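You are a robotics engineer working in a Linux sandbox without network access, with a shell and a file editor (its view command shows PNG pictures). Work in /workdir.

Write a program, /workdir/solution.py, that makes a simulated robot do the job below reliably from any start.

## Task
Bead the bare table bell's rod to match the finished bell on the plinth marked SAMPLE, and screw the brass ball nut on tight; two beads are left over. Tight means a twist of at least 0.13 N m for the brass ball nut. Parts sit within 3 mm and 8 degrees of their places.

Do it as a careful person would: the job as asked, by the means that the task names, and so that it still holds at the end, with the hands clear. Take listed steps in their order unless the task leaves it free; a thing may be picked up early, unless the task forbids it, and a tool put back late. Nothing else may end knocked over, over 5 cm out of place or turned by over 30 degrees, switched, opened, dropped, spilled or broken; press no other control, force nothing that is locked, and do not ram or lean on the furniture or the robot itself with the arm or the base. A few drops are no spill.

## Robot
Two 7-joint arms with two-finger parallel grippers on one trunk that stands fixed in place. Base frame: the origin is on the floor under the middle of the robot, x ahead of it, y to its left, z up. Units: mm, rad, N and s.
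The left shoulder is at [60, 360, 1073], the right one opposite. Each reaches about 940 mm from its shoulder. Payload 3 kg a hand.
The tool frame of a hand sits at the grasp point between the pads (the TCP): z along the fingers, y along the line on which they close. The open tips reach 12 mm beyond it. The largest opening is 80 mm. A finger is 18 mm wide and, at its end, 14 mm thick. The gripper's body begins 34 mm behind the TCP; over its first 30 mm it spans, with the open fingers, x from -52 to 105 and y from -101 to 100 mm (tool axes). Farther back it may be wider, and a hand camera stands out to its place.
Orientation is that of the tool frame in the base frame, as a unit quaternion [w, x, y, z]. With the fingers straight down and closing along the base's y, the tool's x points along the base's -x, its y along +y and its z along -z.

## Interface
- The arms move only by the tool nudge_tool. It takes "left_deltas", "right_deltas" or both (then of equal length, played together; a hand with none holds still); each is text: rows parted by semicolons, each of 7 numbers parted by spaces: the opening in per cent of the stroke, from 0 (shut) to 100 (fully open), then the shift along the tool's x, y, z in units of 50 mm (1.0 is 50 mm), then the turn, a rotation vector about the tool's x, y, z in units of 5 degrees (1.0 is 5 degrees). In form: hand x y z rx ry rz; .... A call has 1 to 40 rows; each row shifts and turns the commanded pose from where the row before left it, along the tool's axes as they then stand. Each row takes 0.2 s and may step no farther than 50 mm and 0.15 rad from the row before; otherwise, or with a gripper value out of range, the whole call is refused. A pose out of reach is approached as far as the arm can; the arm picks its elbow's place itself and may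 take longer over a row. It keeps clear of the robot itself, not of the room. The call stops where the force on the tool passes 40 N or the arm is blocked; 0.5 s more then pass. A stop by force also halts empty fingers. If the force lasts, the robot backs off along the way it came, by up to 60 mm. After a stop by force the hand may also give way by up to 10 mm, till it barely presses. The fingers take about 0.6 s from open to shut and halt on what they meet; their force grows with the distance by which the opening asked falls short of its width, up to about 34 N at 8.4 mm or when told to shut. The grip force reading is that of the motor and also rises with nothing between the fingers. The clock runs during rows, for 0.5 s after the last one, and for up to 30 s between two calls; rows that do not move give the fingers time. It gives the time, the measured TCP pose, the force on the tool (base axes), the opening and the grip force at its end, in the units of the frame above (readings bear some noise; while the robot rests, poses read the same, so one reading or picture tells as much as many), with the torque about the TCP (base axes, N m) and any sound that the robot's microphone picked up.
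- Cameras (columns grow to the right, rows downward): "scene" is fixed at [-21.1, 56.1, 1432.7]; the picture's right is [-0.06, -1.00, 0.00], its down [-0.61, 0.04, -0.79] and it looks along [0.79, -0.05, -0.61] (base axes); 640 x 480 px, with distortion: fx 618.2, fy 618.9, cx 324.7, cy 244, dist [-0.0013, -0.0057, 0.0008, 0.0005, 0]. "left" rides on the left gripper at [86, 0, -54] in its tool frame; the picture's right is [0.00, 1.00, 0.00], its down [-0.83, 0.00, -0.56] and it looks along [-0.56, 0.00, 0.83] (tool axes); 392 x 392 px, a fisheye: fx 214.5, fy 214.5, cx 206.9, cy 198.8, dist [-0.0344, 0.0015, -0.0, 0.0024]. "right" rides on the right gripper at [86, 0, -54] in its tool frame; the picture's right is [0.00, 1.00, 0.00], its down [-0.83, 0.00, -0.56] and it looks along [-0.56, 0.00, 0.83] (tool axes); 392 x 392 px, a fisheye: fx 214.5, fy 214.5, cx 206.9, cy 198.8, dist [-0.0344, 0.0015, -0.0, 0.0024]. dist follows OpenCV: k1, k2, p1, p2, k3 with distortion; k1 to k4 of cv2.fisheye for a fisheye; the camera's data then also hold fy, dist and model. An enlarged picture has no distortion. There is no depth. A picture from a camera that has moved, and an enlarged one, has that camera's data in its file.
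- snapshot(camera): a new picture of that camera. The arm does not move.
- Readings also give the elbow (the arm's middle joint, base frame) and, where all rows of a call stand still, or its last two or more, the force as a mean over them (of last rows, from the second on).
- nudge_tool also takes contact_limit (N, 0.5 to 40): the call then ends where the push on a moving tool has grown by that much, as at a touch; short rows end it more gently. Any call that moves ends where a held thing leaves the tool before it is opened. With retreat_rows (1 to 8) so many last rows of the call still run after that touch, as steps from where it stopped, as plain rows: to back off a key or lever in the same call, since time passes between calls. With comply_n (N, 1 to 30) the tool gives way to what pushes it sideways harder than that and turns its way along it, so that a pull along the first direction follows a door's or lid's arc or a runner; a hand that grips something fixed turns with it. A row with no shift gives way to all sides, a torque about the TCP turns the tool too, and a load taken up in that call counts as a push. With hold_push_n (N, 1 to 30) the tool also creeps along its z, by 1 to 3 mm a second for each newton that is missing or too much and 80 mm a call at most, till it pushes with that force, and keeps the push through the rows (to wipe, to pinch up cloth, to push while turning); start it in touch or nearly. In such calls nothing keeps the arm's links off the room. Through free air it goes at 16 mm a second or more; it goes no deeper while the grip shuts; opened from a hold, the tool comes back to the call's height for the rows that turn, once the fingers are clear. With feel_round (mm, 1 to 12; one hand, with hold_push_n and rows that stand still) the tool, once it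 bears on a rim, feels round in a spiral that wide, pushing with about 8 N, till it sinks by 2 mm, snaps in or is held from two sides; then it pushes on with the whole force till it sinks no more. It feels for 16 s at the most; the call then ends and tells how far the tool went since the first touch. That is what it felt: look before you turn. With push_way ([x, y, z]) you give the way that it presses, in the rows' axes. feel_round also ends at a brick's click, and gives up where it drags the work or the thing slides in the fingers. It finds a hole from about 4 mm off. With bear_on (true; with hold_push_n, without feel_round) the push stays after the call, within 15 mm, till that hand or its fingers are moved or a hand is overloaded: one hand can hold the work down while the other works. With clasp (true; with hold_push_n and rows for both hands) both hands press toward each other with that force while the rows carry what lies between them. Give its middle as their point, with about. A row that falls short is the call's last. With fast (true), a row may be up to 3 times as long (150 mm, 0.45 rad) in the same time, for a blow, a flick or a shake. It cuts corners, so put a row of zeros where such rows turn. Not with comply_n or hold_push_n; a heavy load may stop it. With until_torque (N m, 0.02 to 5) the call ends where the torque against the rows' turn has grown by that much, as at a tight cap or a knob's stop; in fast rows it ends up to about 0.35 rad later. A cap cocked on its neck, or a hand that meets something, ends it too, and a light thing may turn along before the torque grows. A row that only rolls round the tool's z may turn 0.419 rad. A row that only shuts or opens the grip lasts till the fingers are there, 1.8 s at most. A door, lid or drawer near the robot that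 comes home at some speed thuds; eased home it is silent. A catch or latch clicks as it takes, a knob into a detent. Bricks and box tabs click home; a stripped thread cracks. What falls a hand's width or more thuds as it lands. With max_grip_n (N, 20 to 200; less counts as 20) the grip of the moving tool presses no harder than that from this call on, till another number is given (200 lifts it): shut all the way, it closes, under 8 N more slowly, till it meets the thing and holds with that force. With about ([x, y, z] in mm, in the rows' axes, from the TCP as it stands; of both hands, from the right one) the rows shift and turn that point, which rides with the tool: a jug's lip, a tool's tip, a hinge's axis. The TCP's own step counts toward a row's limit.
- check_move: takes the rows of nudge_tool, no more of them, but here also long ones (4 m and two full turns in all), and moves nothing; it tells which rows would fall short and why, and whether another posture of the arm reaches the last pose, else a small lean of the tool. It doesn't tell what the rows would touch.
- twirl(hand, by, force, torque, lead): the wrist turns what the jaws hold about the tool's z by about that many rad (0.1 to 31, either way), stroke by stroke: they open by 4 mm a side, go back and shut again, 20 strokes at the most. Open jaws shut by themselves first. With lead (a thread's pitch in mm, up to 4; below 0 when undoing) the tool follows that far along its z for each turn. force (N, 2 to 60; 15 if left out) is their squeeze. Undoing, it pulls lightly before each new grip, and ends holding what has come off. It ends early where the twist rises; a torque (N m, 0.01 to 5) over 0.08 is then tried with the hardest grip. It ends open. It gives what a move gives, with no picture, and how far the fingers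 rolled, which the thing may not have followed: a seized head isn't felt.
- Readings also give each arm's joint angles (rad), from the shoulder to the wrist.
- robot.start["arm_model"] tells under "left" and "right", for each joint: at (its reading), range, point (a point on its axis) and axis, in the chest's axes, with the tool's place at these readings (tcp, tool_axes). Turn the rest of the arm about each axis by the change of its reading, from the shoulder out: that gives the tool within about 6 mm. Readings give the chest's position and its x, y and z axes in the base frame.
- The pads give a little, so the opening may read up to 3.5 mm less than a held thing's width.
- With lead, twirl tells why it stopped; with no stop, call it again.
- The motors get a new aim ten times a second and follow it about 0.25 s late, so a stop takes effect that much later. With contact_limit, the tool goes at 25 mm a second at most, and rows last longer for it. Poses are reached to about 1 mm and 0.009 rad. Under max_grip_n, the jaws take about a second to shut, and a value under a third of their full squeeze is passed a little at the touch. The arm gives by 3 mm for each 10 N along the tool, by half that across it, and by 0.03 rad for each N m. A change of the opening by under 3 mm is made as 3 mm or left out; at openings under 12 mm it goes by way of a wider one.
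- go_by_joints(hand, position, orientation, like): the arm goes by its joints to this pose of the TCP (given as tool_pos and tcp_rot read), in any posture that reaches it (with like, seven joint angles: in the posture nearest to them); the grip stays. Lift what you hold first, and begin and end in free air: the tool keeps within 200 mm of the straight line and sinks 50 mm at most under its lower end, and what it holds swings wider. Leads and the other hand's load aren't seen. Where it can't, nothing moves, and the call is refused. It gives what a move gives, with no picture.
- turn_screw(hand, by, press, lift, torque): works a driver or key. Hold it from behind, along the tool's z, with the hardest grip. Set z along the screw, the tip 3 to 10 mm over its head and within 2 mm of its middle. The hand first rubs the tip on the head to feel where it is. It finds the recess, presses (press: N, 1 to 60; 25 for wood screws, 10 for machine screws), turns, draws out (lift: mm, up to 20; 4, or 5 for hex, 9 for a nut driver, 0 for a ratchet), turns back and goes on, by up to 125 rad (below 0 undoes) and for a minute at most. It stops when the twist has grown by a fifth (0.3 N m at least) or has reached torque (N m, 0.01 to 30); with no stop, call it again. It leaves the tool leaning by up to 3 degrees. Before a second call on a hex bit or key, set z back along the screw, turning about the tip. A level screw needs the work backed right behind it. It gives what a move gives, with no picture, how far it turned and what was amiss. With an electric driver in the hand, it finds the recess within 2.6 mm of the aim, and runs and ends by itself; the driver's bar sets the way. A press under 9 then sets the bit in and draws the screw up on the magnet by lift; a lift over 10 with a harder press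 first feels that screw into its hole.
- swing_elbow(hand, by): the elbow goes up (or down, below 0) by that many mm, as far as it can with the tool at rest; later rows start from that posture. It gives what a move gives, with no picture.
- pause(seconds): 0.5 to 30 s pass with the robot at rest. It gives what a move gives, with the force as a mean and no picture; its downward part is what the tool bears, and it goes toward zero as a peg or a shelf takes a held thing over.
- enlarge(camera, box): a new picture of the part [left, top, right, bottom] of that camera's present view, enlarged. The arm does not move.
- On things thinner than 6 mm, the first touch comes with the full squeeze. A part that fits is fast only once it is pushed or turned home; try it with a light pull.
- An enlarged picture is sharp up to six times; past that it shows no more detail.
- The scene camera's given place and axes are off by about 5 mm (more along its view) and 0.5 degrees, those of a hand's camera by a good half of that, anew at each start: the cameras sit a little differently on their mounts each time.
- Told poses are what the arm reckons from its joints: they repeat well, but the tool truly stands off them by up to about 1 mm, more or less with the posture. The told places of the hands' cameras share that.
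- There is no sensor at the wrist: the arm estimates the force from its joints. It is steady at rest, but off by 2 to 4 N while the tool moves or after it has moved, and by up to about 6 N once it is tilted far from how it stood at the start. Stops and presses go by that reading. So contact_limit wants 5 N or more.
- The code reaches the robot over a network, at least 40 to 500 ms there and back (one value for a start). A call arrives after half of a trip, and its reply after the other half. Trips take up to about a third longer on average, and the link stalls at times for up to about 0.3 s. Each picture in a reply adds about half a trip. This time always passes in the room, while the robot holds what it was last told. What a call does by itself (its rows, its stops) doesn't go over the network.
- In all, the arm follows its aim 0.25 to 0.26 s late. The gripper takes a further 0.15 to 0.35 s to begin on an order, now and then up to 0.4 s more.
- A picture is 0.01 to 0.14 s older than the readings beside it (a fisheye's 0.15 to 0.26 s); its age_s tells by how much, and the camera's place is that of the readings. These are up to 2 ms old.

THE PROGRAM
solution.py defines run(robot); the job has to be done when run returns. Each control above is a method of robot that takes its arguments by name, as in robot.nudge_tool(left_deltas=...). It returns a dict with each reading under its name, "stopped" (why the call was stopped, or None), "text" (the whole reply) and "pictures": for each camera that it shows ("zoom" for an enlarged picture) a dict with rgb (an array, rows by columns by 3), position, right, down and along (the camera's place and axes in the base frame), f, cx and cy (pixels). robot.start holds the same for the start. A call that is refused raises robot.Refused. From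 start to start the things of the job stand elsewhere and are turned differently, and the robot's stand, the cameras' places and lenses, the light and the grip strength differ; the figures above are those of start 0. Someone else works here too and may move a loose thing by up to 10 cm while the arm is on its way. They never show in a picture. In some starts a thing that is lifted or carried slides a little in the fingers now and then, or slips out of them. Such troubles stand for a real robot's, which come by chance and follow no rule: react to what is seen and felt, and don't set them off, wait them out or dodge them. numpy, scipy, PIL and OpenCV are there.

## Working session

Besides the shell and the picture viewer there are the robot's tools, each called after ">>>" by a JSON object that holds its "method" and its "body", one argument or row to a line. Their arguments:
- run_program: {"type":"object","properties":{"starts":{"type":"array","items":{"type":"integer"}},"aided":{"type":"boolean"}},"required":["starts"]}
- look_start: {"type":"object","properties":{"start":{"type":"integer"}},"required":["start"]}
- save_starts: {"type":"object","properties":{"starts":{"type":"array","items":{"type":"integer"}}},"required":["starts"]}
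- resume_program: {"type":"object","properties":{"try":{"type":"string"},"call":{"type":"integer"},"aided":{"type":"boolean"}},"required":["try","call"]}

Start 0 reads:
t: 0.0
left_tool_pos: [588.6, 259.4, 1097.1]
left_tcp_rot: [-0.001, 0.0, 1.0, 0.0]
left_force: [0.0, 0.0, 0.0]
left_wrist_torque: [0.0, 0.0, 0.0]
left_width: 79.9
left_finger_force: 0.1
left_joint angles: [0.141, -0.047, 0.045, 2.056, 0.002, 1.134, 0.185]
left_elbow: [126.1, 347.1, 1392.9]
right_tool_pos: [460.1, -237.1, 1028.5]
right_tcp_rot: [0.0, 0.0, 1.0, 0.0]
right_force: [0.0, 0.0, 0.0]
right_wrist_torque: [0.0, 0.0, 0.0]
right_width: 79.9
right_finger_force: 0.0
right_joint angles: [0.178, -0.34, 0.117, 2.548, 0.049, 0.932, 0.26]
right_elbow: [31.1, -356.0, 1398.0]
chest position: [-0.0, -0.2, 1073.1]
chest axes: [[1.0, 0.0, 0.0], [0.0, 1.0, 0.0], [0.0, 0.0, 1.0]]
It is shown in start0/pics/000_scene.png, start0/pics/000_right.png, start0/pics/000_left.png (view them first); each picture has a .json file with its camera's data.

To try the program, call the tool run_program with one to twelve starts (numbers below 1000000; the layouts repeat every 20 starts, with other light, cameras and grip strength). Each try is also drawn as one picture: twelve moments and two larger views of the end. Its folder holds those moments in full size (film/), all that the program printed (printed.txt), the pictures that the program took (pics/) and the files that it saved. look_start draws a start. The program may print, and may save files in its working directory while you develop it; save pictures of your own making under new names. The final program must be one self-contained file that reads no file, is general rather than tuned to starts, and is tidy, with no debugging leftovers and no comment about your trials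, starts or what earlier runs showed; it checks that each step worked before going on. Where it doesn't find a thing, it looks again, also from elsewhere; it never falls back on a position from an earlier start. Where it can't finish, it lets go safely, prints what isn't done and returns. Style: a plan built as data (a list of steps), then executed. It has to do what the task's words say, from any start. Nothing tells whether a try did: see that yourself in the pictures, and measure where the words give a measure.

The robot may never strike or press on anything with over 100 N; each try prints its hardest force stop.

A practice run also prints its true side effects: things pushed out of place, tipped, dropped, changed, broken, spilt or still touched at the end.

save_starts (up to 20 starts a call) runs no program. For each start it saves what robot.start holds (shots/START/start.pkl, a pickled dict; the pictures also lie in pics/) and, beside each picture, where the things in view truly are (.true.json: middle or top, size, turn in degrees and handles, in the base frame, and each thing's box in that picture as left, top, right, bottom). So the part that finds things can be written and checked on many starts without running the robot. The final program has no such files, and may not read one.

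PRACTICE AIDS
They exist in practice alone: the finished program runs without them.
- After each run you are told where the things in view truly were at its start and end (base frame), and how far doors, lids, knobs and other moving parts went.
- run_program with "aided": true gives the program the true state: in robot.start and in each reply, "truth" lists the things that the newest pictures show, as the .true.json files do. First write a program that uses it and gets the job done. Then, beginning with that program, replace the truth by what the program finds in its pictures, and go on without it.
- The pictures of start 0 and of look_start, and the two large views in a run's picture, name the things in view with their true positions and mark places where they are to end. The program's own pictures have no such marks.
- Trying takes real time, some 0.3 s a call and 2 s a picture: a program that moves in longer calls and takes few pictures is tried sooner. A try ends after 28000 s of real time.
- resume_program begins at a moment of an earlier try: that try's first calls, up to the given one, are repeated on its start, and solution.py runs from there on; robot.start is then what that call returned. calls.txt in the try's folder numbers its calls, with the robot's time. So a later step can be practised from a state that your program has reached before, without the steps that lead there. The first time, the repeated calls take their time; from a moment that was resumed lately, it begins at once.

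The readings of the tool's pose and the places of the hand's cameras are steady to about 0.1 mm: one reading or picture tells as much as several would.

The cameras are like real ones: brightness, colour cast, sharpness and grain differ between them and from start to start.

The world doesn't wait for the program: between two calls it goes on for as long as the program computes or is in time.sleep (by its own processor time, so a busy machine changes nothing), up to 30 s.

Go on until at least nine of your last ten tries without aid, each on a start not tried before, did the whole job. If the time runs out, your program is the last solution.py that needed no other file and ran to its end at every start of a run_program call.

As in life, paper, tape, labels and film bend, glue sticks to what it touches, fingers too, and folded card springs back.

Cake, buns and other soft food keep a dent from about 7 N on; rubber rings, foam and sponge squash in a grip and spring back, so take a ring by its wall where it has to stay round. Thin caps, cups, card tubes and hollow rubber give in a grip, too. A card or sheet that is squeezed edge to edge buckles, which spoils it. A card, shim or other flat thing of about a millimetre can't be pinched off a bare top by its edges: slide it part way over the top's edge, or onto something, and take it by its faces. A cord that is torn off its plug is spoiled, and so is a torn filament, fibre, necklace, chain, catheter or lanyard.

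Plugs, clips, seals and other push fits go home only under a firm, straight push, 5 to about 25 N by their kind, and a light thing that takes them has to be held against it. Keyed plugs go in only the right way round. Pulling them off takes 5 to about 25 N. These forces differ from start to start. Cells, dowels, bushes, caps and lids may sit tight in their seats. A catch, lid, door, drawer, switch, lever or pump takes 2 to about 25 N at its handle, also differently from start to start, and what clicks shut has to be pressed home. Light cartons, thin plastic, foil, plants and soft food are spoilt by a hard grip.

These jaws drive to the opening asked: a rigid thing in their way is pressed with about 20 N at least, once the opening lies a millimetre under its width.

```bash
cd /workdir; ls -laR . | head -50; cat start0/pics/*.json
```

```text
.:
total 16
drwxr-xr-x  4 agent agent 4096 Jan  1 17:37 .
drwxr-xr-x 22 root  root  4096 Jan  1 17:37 ..
drwxr-xr-x  2 agent agent 4096 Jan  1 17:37 pics
drwxr-xr-x  3 agent agent 4096 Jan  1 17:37 start0

./pics:
total 8
drwxr-xr-x 2 agent agent 4096 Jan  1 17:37 .
drwxr-xr-x 4 agent agent 4096 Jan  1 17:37 ..

./start0:
total 12
drwxr-xr-x 3 agent agent 4096 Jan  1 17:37 .
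drwxr-xr-x 4 agent agent 4096 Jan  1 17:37 ..
drwxr-xr-x 2 agent agent 4096 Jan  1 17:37 pics

./start0/pics:
total 896
drwxr-xr-x 2 agent agent   4096 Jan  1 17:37 .
drwxr-xr-x 3 agent agent   4096 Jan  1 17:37 ..
-rw-r--r-- 1 agent agent    268 Jan  1  1970 000_left.json
-rw-r--r-- 1 agent agent 219343 Jan  1  1970 000_left.png
-rw-r--r-- 1 agent agent    269 Jan  1  1970 000_right.json
-rw-r--r-- 1 agent agent 234678 Jan  1  1970 000_right.png
-rw-r--r-- 1 agent agent    272 Jan  1  1970 000_scene.json
-rw-r--r-- 1 agent agent 435621 Jan  1  1970 000_scene.png
{"position": [502.3, 258.9, 1152.1], "right": [0.0012, 1.0, 0.0007], "down": [0.8282, -0.0013, 0.5605], "along": [0.5605, -0.0001, -0.8282], "f": 214.5, "cx": 206.9, "cy": 198.8, "fy": 214.5, "dist": [-0.0344, 0.0015, -0.0, 0.0024], "model": "fisheye", "age_s": 0.227}{"position": [374.0, -237.0, 1082.4], "right": [0.0011, 1.0, 0.0004], "down": [0.8275, -0.0011, 0.5616], "along": [0.5616, -0.0003, -0.8275], "f": 214.5, "cx": 206.9, "cy": 198.8, "fy": 214.5, "dist": [-0.0344, 0.0015, -0.0, 0.0024], "model": "fisheye", "age_s": 0.231}{"position": [-21.1, 56.1, 1432.7], "right": [-0.0633, -0.998, 0.0], "down": [-0.6099, 0.0387, -0.7916], "along": [0.79, -0.0501, -0.6111], "f": 618.2, "cx": 324.7, "cy": 244.0, "fy": 618.9, "dist": [-0.0013, -0.0057, 0.0008, 0.0005, 0], "model": "radial", "age_s": 0.108}
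```

View /workdir/start0/pics/000_scene.png

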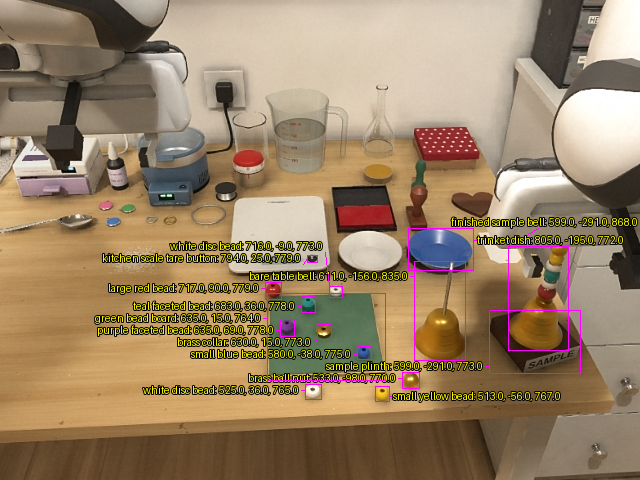

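View /workdir/start0/pics/000_right.png

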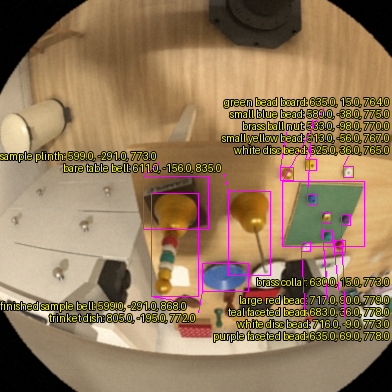

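View /workdir/start0/pics/000_left.png

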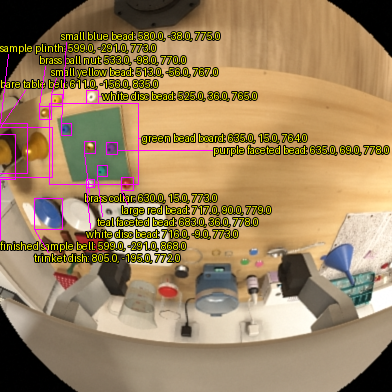

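>>> {"method": "save_starts", "body": {
  "starts": [0,1,2,3,4,5,6,7,8,9,10,11,12,13,14,15,16,17,18,19]
}}

```text
shots/0: start.pkl, pics/000_scene.true.json, pics/000_right.true.json, pics/000_left.true.json
shots/1: start.pkl, pics/000_scene.true.json, pics/000_right.true.json, pics/000_left.true.json
shots/2: start.pkl, pics/000_scene.true.json, pics/000_right.true.json, pics/000_left.true.json
shots/3: start.pkl, pics/000_scene.true.json, pics/000_right.true.json, pics/000_left.true.json
shots/4: start.pkl, pics/000_scene.true.json, pics/000_right.true.json, pics/000_left.true.json
shots/5: start.pkl, pics/000_scene.true.json, pics/000_right.true.json, pics/000_left.true.json
shots/6: start.pkl, pics/000_scene.true.json, pics/000_right.true.json, pics/000_left.true.json
shots/7: start.pkl, pics/000_scene.true.json, pics/000_right.true.json, pics/000_left.true.json
shots/8: start.pkl, pics/000_scene.true.json, pics/000_right.true.json, pics/000_left.true.json
shots/9: start.pkl, pics/000_scene.true.json, pics/000_right.true.json, pics/000_left.true.json
shots/10: start.pkl, pics/000_scene.true.json, pics/000_right.true.json, pics/000_left.true.json
shots/11: start.pkl, pics/000_scene.true.json, pics/000_right.true.json, pics/000_left.true.json
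shots/12: start.pkl, pics/000_scene.true.json, pics/000_right.true.json, pics/000_left.true.json
shots/13: start.pkl, pics/000_scene.true.json, pics/000_right.true.json, pics/000_left.true.json
shots/14: start.pkl, pics/000_scene.true.json, pics/000_right.true.json, pics/000_left.true.json
shots/15: start.pkl, pics/000_scene.true.json, pics/000_right.true.json, pics/000_left.true.json
shots/16: start.pkl, pics/000_scene.true.json, pics/000_right.true.json, pics/000_left.true.json
shots/17: start.pkl, pics/000_scene.true.json, pics/000_right.true.json, pics/000_left.true.json
shots/18: start.pkl, pics/000_scene.true.json, pics/000_right.true.json, pics/000_left.true.json
shots/19: start.pkl, pics/000_scene.true.json, pics/000_right.true.json, pics/000_left.true.json
```

>>> {"method": "look_start", "body": {
  "start": 1
}}

```text
t: 0.0
left_tool_pos: [660.5, 192.7, 1048.3]
left_tcp_rot: [-0.001, 0.0, 1.0, 0.0]
left_force: [0.0, 0.0, 0.0]
left_wrist_torque: [0.0, 0.0, 0.0]
left_width: 79.9
left_finger_force: 0.0
left_joint angles: [0.18, 0.246, 0.101, 1.805, -0.026, 1.093, 0.29]
left_elbow: [213.0, 323.7, 1359.0]
right_tool_pos: [467.8, -280.0, 1038.4]
right_tcp_rot: [0.0, 0.001, 1.0, 0.0]
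right_force: [0.0, 0.0, 0.0]
right_wrist_torque: [0.0, 0.0, 0.0]
right_width: 79.9
right_finger_force: 0.1
right_joint angles: [0.098, -0.363, 0.094, 2.543, 0.04, 0.96, 0.164]
right_elbow: [23.9, -356.0, 1398.1]
chest position: [0.2, -0.0, 1073.1]
chest axes: [[1.0, -0.0002, 0.0], [0.0002, 1.0, 0.0], [0.0, 0.0, 1.0]]
pictures: runs/002_start1/pics/000_scene.png, runs/002_start1/pics/000_right.png, runs/002_start1/pics/000_left.png
```

```bash
cd /workdir; ls -R shots/0 runs; python3 -c "
import json
for t in json.load(open('shots/0/pics/000_scene.true.json')): print(t)
"; python3 -c "
import pickle
s=pickle.load(open('shots/0/start.pkl','rb'))
for k,v in s.items():
    if k=='pictures':
        for c,p in v.items(): print(c,{a:(b if a!='rgb' else b.shape) for a,b in p.items()})
    else: print(k,v)
"; nproc; free -g; python3 -V; pip list 2>/dev/null
```

```text
runs:
002_start1

runs/002_start1:
pics

runs/002_start1/pics:
000_left.json
000_left.png
000_right.json
000_right.png
000_scene.json
000_scene.png

shots/0:
pics
start.pkl

shots/0/pics:
000_left.json
000_left.png
000_left.true.json
000_right.json
000_right.png
000_right.true.json
000_scene.json
000_scene.png
000_scene.true.json
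time_s
things
stopped None
text t: 0.0
left_tool_pos: [588.6, 259.4, 1097.1]
left_tcp_rot: [-0.001, 0.0, 1.0, 0.0]
left_force: [0.0, 0.0, 0.0]
left_wrist_torque: [0.0, 0.0, 0.0]
left_width: 79.9
left_finger_force: 0.1
left_joint angles: [0.141, -0.047, 0.045, 2.056, 0.002, 1.134, 0.185]
left_elbow: [126.1, 347.1, 1392.9]
right_tool_pos: [460.1, -237.1, 1028.5]
right_tcp_rot: [0.0, 0.0, 1.0, 0.0]
right_force: [0.0, 0.0, 0.0]
right_wrist_torque: [0.0, 0.0, 0.0]
right_width: 79.9
right_finger_force: 0.0
right_joint angles: [0.178, -0.34, 0.117, 2.548, 0.049, 0.932, 0.26]
right_elbow: [31.1, -356.0, 1398.0]
chest position: [-0.0, -0.2, 1073.1]
chest axes: [[1.0, 0.0, 0.0], [0.0, 1.0, 0.0], [0.0, 0.0, 1.0]]
t 0.0
left_tool_pos [588.6, 259.4, 1097.1]
left_tcp_rot [-0.001, 0.0, 1.0, 0.0]
left_force [0.0, 0.0, 0.0]
left_wrist_torque [0.0, 0.0, 0.0]
left_width 79.9
left_finger_force 0.1
left_joint angles [0.141, -0.047, 0.045, 2.056, 0.002, 1.134, 0.185]
left_elbow [126.1, 347.1, 1392.9]
right_tool_pos [460.1, -237.1, 1028.5]
right_tcp_rot [0.0, 0.0, 1.0, 0.0]
right_force [0.0, 0.0, 0.0]
right_wrist_torque [0.0, 0.0, 0.0]
right_width 79.9
right_finger_force 0.0
right_joint angles [0.178, -0.34, 0.117, 2.548, 0.049, 0.932, 0.26]
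right_elbow [31.1, -356.0, 1398.0]
chest position [-0.0, -0.2, 1073.1]
chest axes [[1.0, 0.0, 0.0], [0.0, 1.0, 0.0], [0.0, 0.0, 1.0]]
scene {'position': array([ -21.1,   56.1, 1432.7]), 'right': array([-0.0633, -0.998 ,  0.    ]), 'down': array([-0.6099,  0.0387, -0.7916]), 'along': array([ 0.79  , -0.0501, -0.6111]), 'f': 618.2, 'cx': 324.7, 'cy': 244.0, 'fy': 618.9, 'dist': array([-0.0013, -0.0057,  0.0008,  0.0005,  0.    ]), 'model': 'radial', 'age_s': 0.108, 'rgb': (480, 640, 3)}
right {'position': array([ 374. , -237. , 1082.4]), 'right': array([1.1e-03, 1.0e+00, 4.0e-04]), 'down': array([ 0.8275, -0.0011,  0.5616]), 'along': array([ 5.616e-01, -3.000e-04, -8.275e-01]), 'f': 214.5, 'cx': 206.9, 'cy': 198.8, 'fy': 214.5, 'dist': array([-0.0344,  0.0015, -0.    ,  0.0024]), 'model': 'fisheye', 'age_s': 0.231, 'rgb': (392, 392, 3)}
left {'position': array([ 502.3,  258.9, 1152.1]), 'right': array([1.2e-03, 1.0e+00, 7.0e-04]), 'down': array([ 0.8282, -0.0013,  0.5605]), 'along': array([ 5.605e-01, -1.000e-04, -8.282e-01]), 'f': 214.5, 'cx': 206.9, 'cy': 198.8, 'fy': 214.5, 'dist': array([-0.0344,  0.0015, -0.    ,  0.0024]), 'model': 'fisheye', 'age_s': 0.227, 'rgb': (392, 392, 3)}
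arm_model {'left': {'at': [0.14155, -0.0473, 0.04573, 2.05635, 0.00244, 1.13359, 0.18588], 'range': [[-2.86234, 2.86234], [-1.72788, 1.72788], [-2.86234, 2.86234], [0.10472, 3.03687], [-2.86234, 2.86234], [-0.57596, 3.12414], [-3.64774, 2.07694]], 'point': [[60.0, 360.0, 0.0], [60.0, 360.0, 0.0], [45.2, 362.1, 315.6], [126.2, 346.8, 319.5], [502.2, 275.7, 231.3], [502.2, 275.7, 231.3], [588.6, 259.4, 124.2]], 'axis': [[0.0, 0.0, -1.0], [0.1411, 0.99, 0.0], [0.0468, -0.0067, -0.9989], [0.1862, 0.9825, 0.0022], [-0.8898, 0.1677, 0.4244], [0.1852, 0.9827, 0.0], [0.0012, -0.0002, 1.0]], 'slides': [False, False, False, False, False, False, False], 'tcp': [588.5, 259.4, 24.2], 'tool_axes': [[-1.0, 0.0005, 0.0012], [0.0005, 1.0, 0.0002], [-0.0012, 0.0002, -1.0]]}, 'right': {'at': [0.17872, -0.33999, 0.11641, 2.54783, 0.04852, 0.93201, 0.25988], 'range': [[-2.86234, 2.86234], [-1.72788, 1.72788], [-2.86234, 2.86234], [0.10472, 3.03687], [-2.86234, 2.86234], [-0.57596, 3.12414], [-3.64774, 2.07694]], 'point': [[60.0, -360.0, 0.0], [60.0, -360.0, 0.0], [-43.7, -378.7, 297.9], [30.6, -355.6, 325.2], [375.1, -259.9, 162.5], [375.1, -259.9, 162.5], [460.1, -237.3, 55.5]], 'axis': [[0.0, 0.0, 1.0], [-0.1777, 0.9841, 0.0], [-0.3281, -0.0593, 0.9428], [-0.2843, 0.958, -0.0387], [0.776, 0.2062, -0.5962], [-0.2566, 0.9665, 0.0002], [0.0001, 0.0003, -1.0]], 'slides': [False, False, False, False, False, False, False], 'tcp': [460.1, -237.3, -44.5], 'tool_axes': [[-1.0, 0.0004, -0.0001], [0.0004, 1.0, 0.0003], [0.0001, 0.0003, -1.0]]}}
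2
               total        used        free      shared  buff/cache   available
Mem:               3           0           3           0           0           3
Swap:              0           0           0
Python 3.13.15
```

View /workdir/runs/002_start1/pics/000_scene.png

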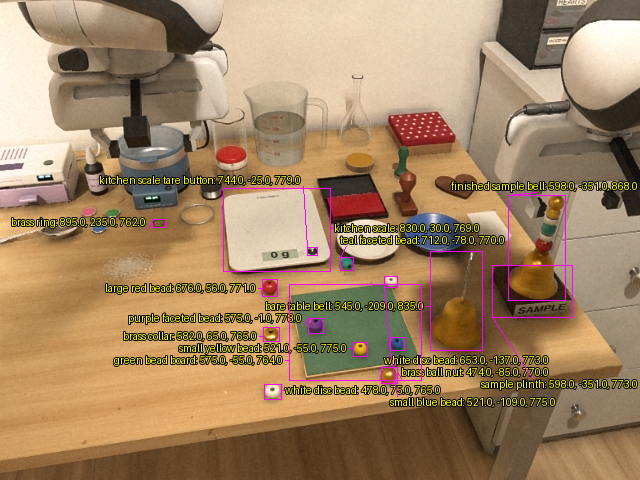

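```bash
cd /workdir; python3 -c "
import json
for t in json.load(open('shots/0/pics/000_scene.true.json'))['things']: print(t)
print()
for t in json.load(open('shots/1/pics/000_scene.true.json'))['things']: print(t)
"; python3 -c "
import cv2,numpy,scipy,PIL; print(cv2.__version__,numpy.__version__,scipy.__version__,PIL.__version__)"
python3 -c "import matplotlib" ; python3 -c "import sklearn"; python3 -c "import torch"; which gcc g++
python3 - <<E
import pickle,cv2,numpy as np
ims=[pickle.load(open(f'shots/{i}/start.pkl','rb'))['pictures']['scene']['rgb'] if 0 else pickle.load(open(f'shots/{i}/start.pkl','rb')) for i in range(20)]
print(ims[0].keys())
E
```

```text
{'name': 'bare table bell', 'centre': [611.0, -156.0, 835.0], 'size': [76.0, 76.0, 151.0], 'yaw': -92.0, 'tilt': 0, 'foot_top_z': [760.0, 911.0], 'box': [414, 261, 465, 360]}
{'name': 'brass collar', 'centre': [630.0, 15.0, 773.0], 'size': [22.0, 22.0, 10.0], 'yaw': 30.0, 'tilt': 0, 'foot_top_z': [768.0, 778.0], 'box': [317, 324, 331, 339]}
{'name': 'large red bead', 'centre': [717.0, 90.0, 779.0], 'size': [26.0, 26.0, 22.0], 'yaw': 21.0, 'tilt': 0, 'foot_top_z': [768.0, 790.0], 'box': [265, 282, 281, 299]}
{'name': 'white disc bead', 'centre': [525.0, 36.0, 765.0], 'size': [21.0, 21.0, 10.0], 'yaw': -93.0, 'tilt': 0, 'foot_top_z': [760.0, 770.0], 'box': [305, 384, 321, 399]}
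{'name': 'teal faceted bead', 'centre': [683.0, 36.0, 778.0], 'size': [21.0, 21.0, 20.0], 'yaw': 32.0, 'tilt': 0, 'foot_top_z': [768.0, 788.0], 'box': [301, 296, 315, 312]}
{'name': 'white disc bead', 'centre': [716.0, -9.0, 773.0], 'size': [21.0, 21.0, 10.0], 'yaw': -52.0, 'tilt': 0, 'foot_top_z': [768.0, 778.0], 'box': [329, 286, 342, 297]}
{'name': 'small yellow bead', 'centre': [513.0, -56.0, 767.0], 'size': [19.0, 19.0, 15.0], 'yaw': -92.0, 'tilt': 0, 'foot_top_z': [760.0, 775.0], 'box': [375, 386, 389, 401]}
{'name': 'brass ball nut', 'centre': [533.0, -98.0, 770.0], 'size': [22.0, 22.0, 20.0], 'yaw': 69.0, 'tilt': 0, 'foot_top_z': [760.0, 780.0], 'box': [402, 372, 419, 388]}
{'name': 'finished sample bell', 'centre': [599.0, -291.0, 868.0], 'size': [76.0, 76.0, 164.0], 'yaw': -74.0, 'tilt': 0, 'foot_top_z': [786.0, 950.0], 'box': [508, 246, 568, 350]}
{'name': 'sample plinth', 'centre': [599.0, -291.0, 773.0], 'size': [90.0, 90.0, 26.0], 'yaw': -74.0, 'tilt': 0, 'foot_top_z': [760.0, 786.0], 'box': [489, 310, 580, 373]}
{'name': 'small blue bead', 'centre': [580.0, -38.0, 775.0], 'size': [19.0, 19.0, 15.0], 'yaw': -90.0, 'tilt': 0, 'foot_top_z': [768.0, 783.0], 'box': [357, 346, 371, 359]}
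{'name': 'purple faceted bead', 'centre': [635.0, 69.0, 778.0], 'size': [21.0, 21.0, 20.0], 'yaw': -90.0, 'tilt': 0, 'foot_top_z': [768.0, 788.0], 'box': [280, 319, 294, 336]}
{'name': 'green bead board', 'centre': [635.0, 15.0, 764.0], 'size': [165.0, 165.0, 8.0], 'yaw': -90.0, 'tilt': 0, 'foot_top_z': [760.0, 768.0], 'box': [267, 293, 385, 380]}
{'name': 'trinket dish', 'centre': [805.0, -195.0, 772.0], 'size': [110.0, 110.0, 24.0], 'yaw': -90.0, 'tilt': 0, 'foot_top_z': [760.0, 784.0], 'box': [408, 228, 473, 270]}
{'name': 'kitchen scale tare button', 'centre': [794.0, 25.0, 779.0], 'handles': [[794.0, 25.0, 781.0]], 'moves': 'slides', 'axis': [0.0, 0.0, -1.0], 'now': -0.0, 'shut_open': [0.0, 2.0], 'box': [307, 255, 317, 262]}

{'name': 'bare table bell', 'centre': [545.0, -209.0, 835.0], 'size': [76.0, 76.0, 151.0], 'yaw': -2.0, 'tilt': 0, 'foot_top_z': [760.0, 911.0], 'box': [430, 251, 482, 350]}
{'name': 'brass collar', 'centre': [582.0, 65.0, 765.0], 'size': [22.0, 22.0, 10.0], 'yaw': -33.0, 'tilt': 0, 'foot_top_z': [760.0, 770.0], 'box': [263, 327, 279, 341]}
{'name': 'large red bead', 'centre': [676.0, 56.0, 771.0], 'size': [26.0, 26.0, 22.0], 'yaw': -41.0, 'tilt': 0, 'foot_top_z': [760.0, 782.0], 'box': [262, 279, 277, 296]}
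{'name': 'white disc bead', 'centre': [478.0, 75.0, 765.0], 'size': [21.0, 21.0, 10.0], 'yaw': 37.0, 'tilt': 0, 'foot_top_z': [760.0, 770.0], 'box': [264, 384, 281, 399]}
{'name': 'teal faceted bead', 'centre': [712.0, -78.0, 770.0], 'size': [21.0, 21.0, 20.0], 'yaw': -78.0, 'tilt': 90, 'foot_top_z': [757.0, 783.0], 'box': [340, 257, 353, 270]}
{'name': 'white disc bead', 'centre': [653.0, -137.0, 773.0], 'size': [21.0, 21.0, 10.0], 'yaw': -34.0, 'tilt': 0, 'foot_top_z': [768.0, 778.0], 'box': [384, 276, 397, 287]}
{'name': 'small yellow bead', 'centre': [521.0, -55.0, 775.0], 'size': [19.0, 19.0, 15.0], 'yaw': -90.0, 'tilt': 0, 'foot_top_z': [768.0, 783.0], 'box': [353, 342, 367, 356]}
{'name': 'brass ball nut', 'centre': [474.0, -85.0, 770.0], 'size': [22.0, 22.0, 20.0], 'yaw': 40.0, 'tilt': 0, 'foot_top_z': [760.0, 780.0], 'box': [381, 367, 397, 383]}
{'name': 'finished sample bell', 'centre': [598.0, -351.0, 868.0], 'size': [76.0, 76.0, 164.0], 'yaw': -93.0, 'tilt': 0, 'foot_top_z': [786.0, 950.0], 'box': [508, 195, 565, 300]}
{'name': 'sample plinth', 'centre': [598.0, -351.0, 773.0], 'size': [90.0, 90.0, 26.0], 'yaw': -93.0, 'tilt': 0, 'foot_top_z': [760.0, 786.0], 'box': [492, 265, 572, 317]}
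{'name': 'small blue bead', 'centre': [521.0, -109.0, 775.0], 'size': [19.0, 19.0, 15.0], 'yaw': -90.0, 'tilt': 0, 'foot_top_z': [768.0, 783.0], 'box': [390, 337, 404, 350]}
{'name': 'purple faceted bead', 'centre': [575.0, -1.0, 778.0], 'size': [21.0, 21.0, 20.0], 'yaw': -90.0, 'tilt': 0, 'foot_top_z': [768.0, 788.0], 'box': [308, 318, 323, 333]}
{'name': 'kitchen scale tare button', 'centre': [744.0, -25.0, 779.0], 'handles': [[744.0, -25.0, 781.0]], 'moves': 'slides', 'axis': [0.0, 0.0, -1.0], 'now': -0.0, 'shut_open': [0.0, 2.0], 'box': [307, 247, 317, 255]}
{'name': 'kitchen scale', 'centre': [830.0, 30.0, 769.0], 'size': [170.0, 220.0, 18.0], 'yaw': -90.0, 'tilt': 0, 'foot_top_z': [760.0, 778.0], 'box': [223, 188, 330, 271]}
{'name': 'green bead board', 'centre': [575.0, -55.0, 764.0], 'size': [165.0, 165.0, 8.0], 'yaw': -90.0, 'tilt': 0, 'foot_top_z': [760.0, 768.0], 'box': [289, 284, 421, 380]}
{'name': 'brass ring', 'centre': [895.0, 235.0, 762.0], 'size': [25.0, 23.0, 4.0], 'yaw': -90.0, 'tilt': 0, 'foot_top_z': [760.0, 764.0], 'box': [152, 219, 165, 227]}
4.12.0 2.3.5 1.16.1 12.3.0
dict_keys(['stopped', 'text', 't', 'left_tool_pos', 'left_tcp_rot', 'left_force', 'left_wrist_torque', 'left_width', 'left_finger_force', 'left_joint angles', 'left_elbow', 'right_tool_pos', 'right_tcp_rot', 'right_force', 'right_wrist_torque', 'right_width', 'right_finger_force', 'right_joint angles', 'right_elbow', 'chest position', 'chest axes', 'pictures', 'arm_model'])Traceback (most recent call last):
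  File "<string>", line 1, in <module>
    import matplotlib
ModuleNotFoundError: No module named 'matplotlib'
Traceback (most recent call last):
  File "<string>", line 1, in <module>
    import sklearn
ModuleNotFoundError: No module named 'sklearn'
Traceback (most recent call last):
  File "<string>", line 1, in <module>
    import torch
ModuleNotFoundError: No module named 'torch'
which: no gcc in (/usr/local/sbin:/usr/local/bin:/usr/sbin:/usr/bin:/sbin:/bin)
which: no g++ in (/usr/local/sbin:/usr/local/bin:/usr/sbin:/usr/bin:/sbin:/bin)
```

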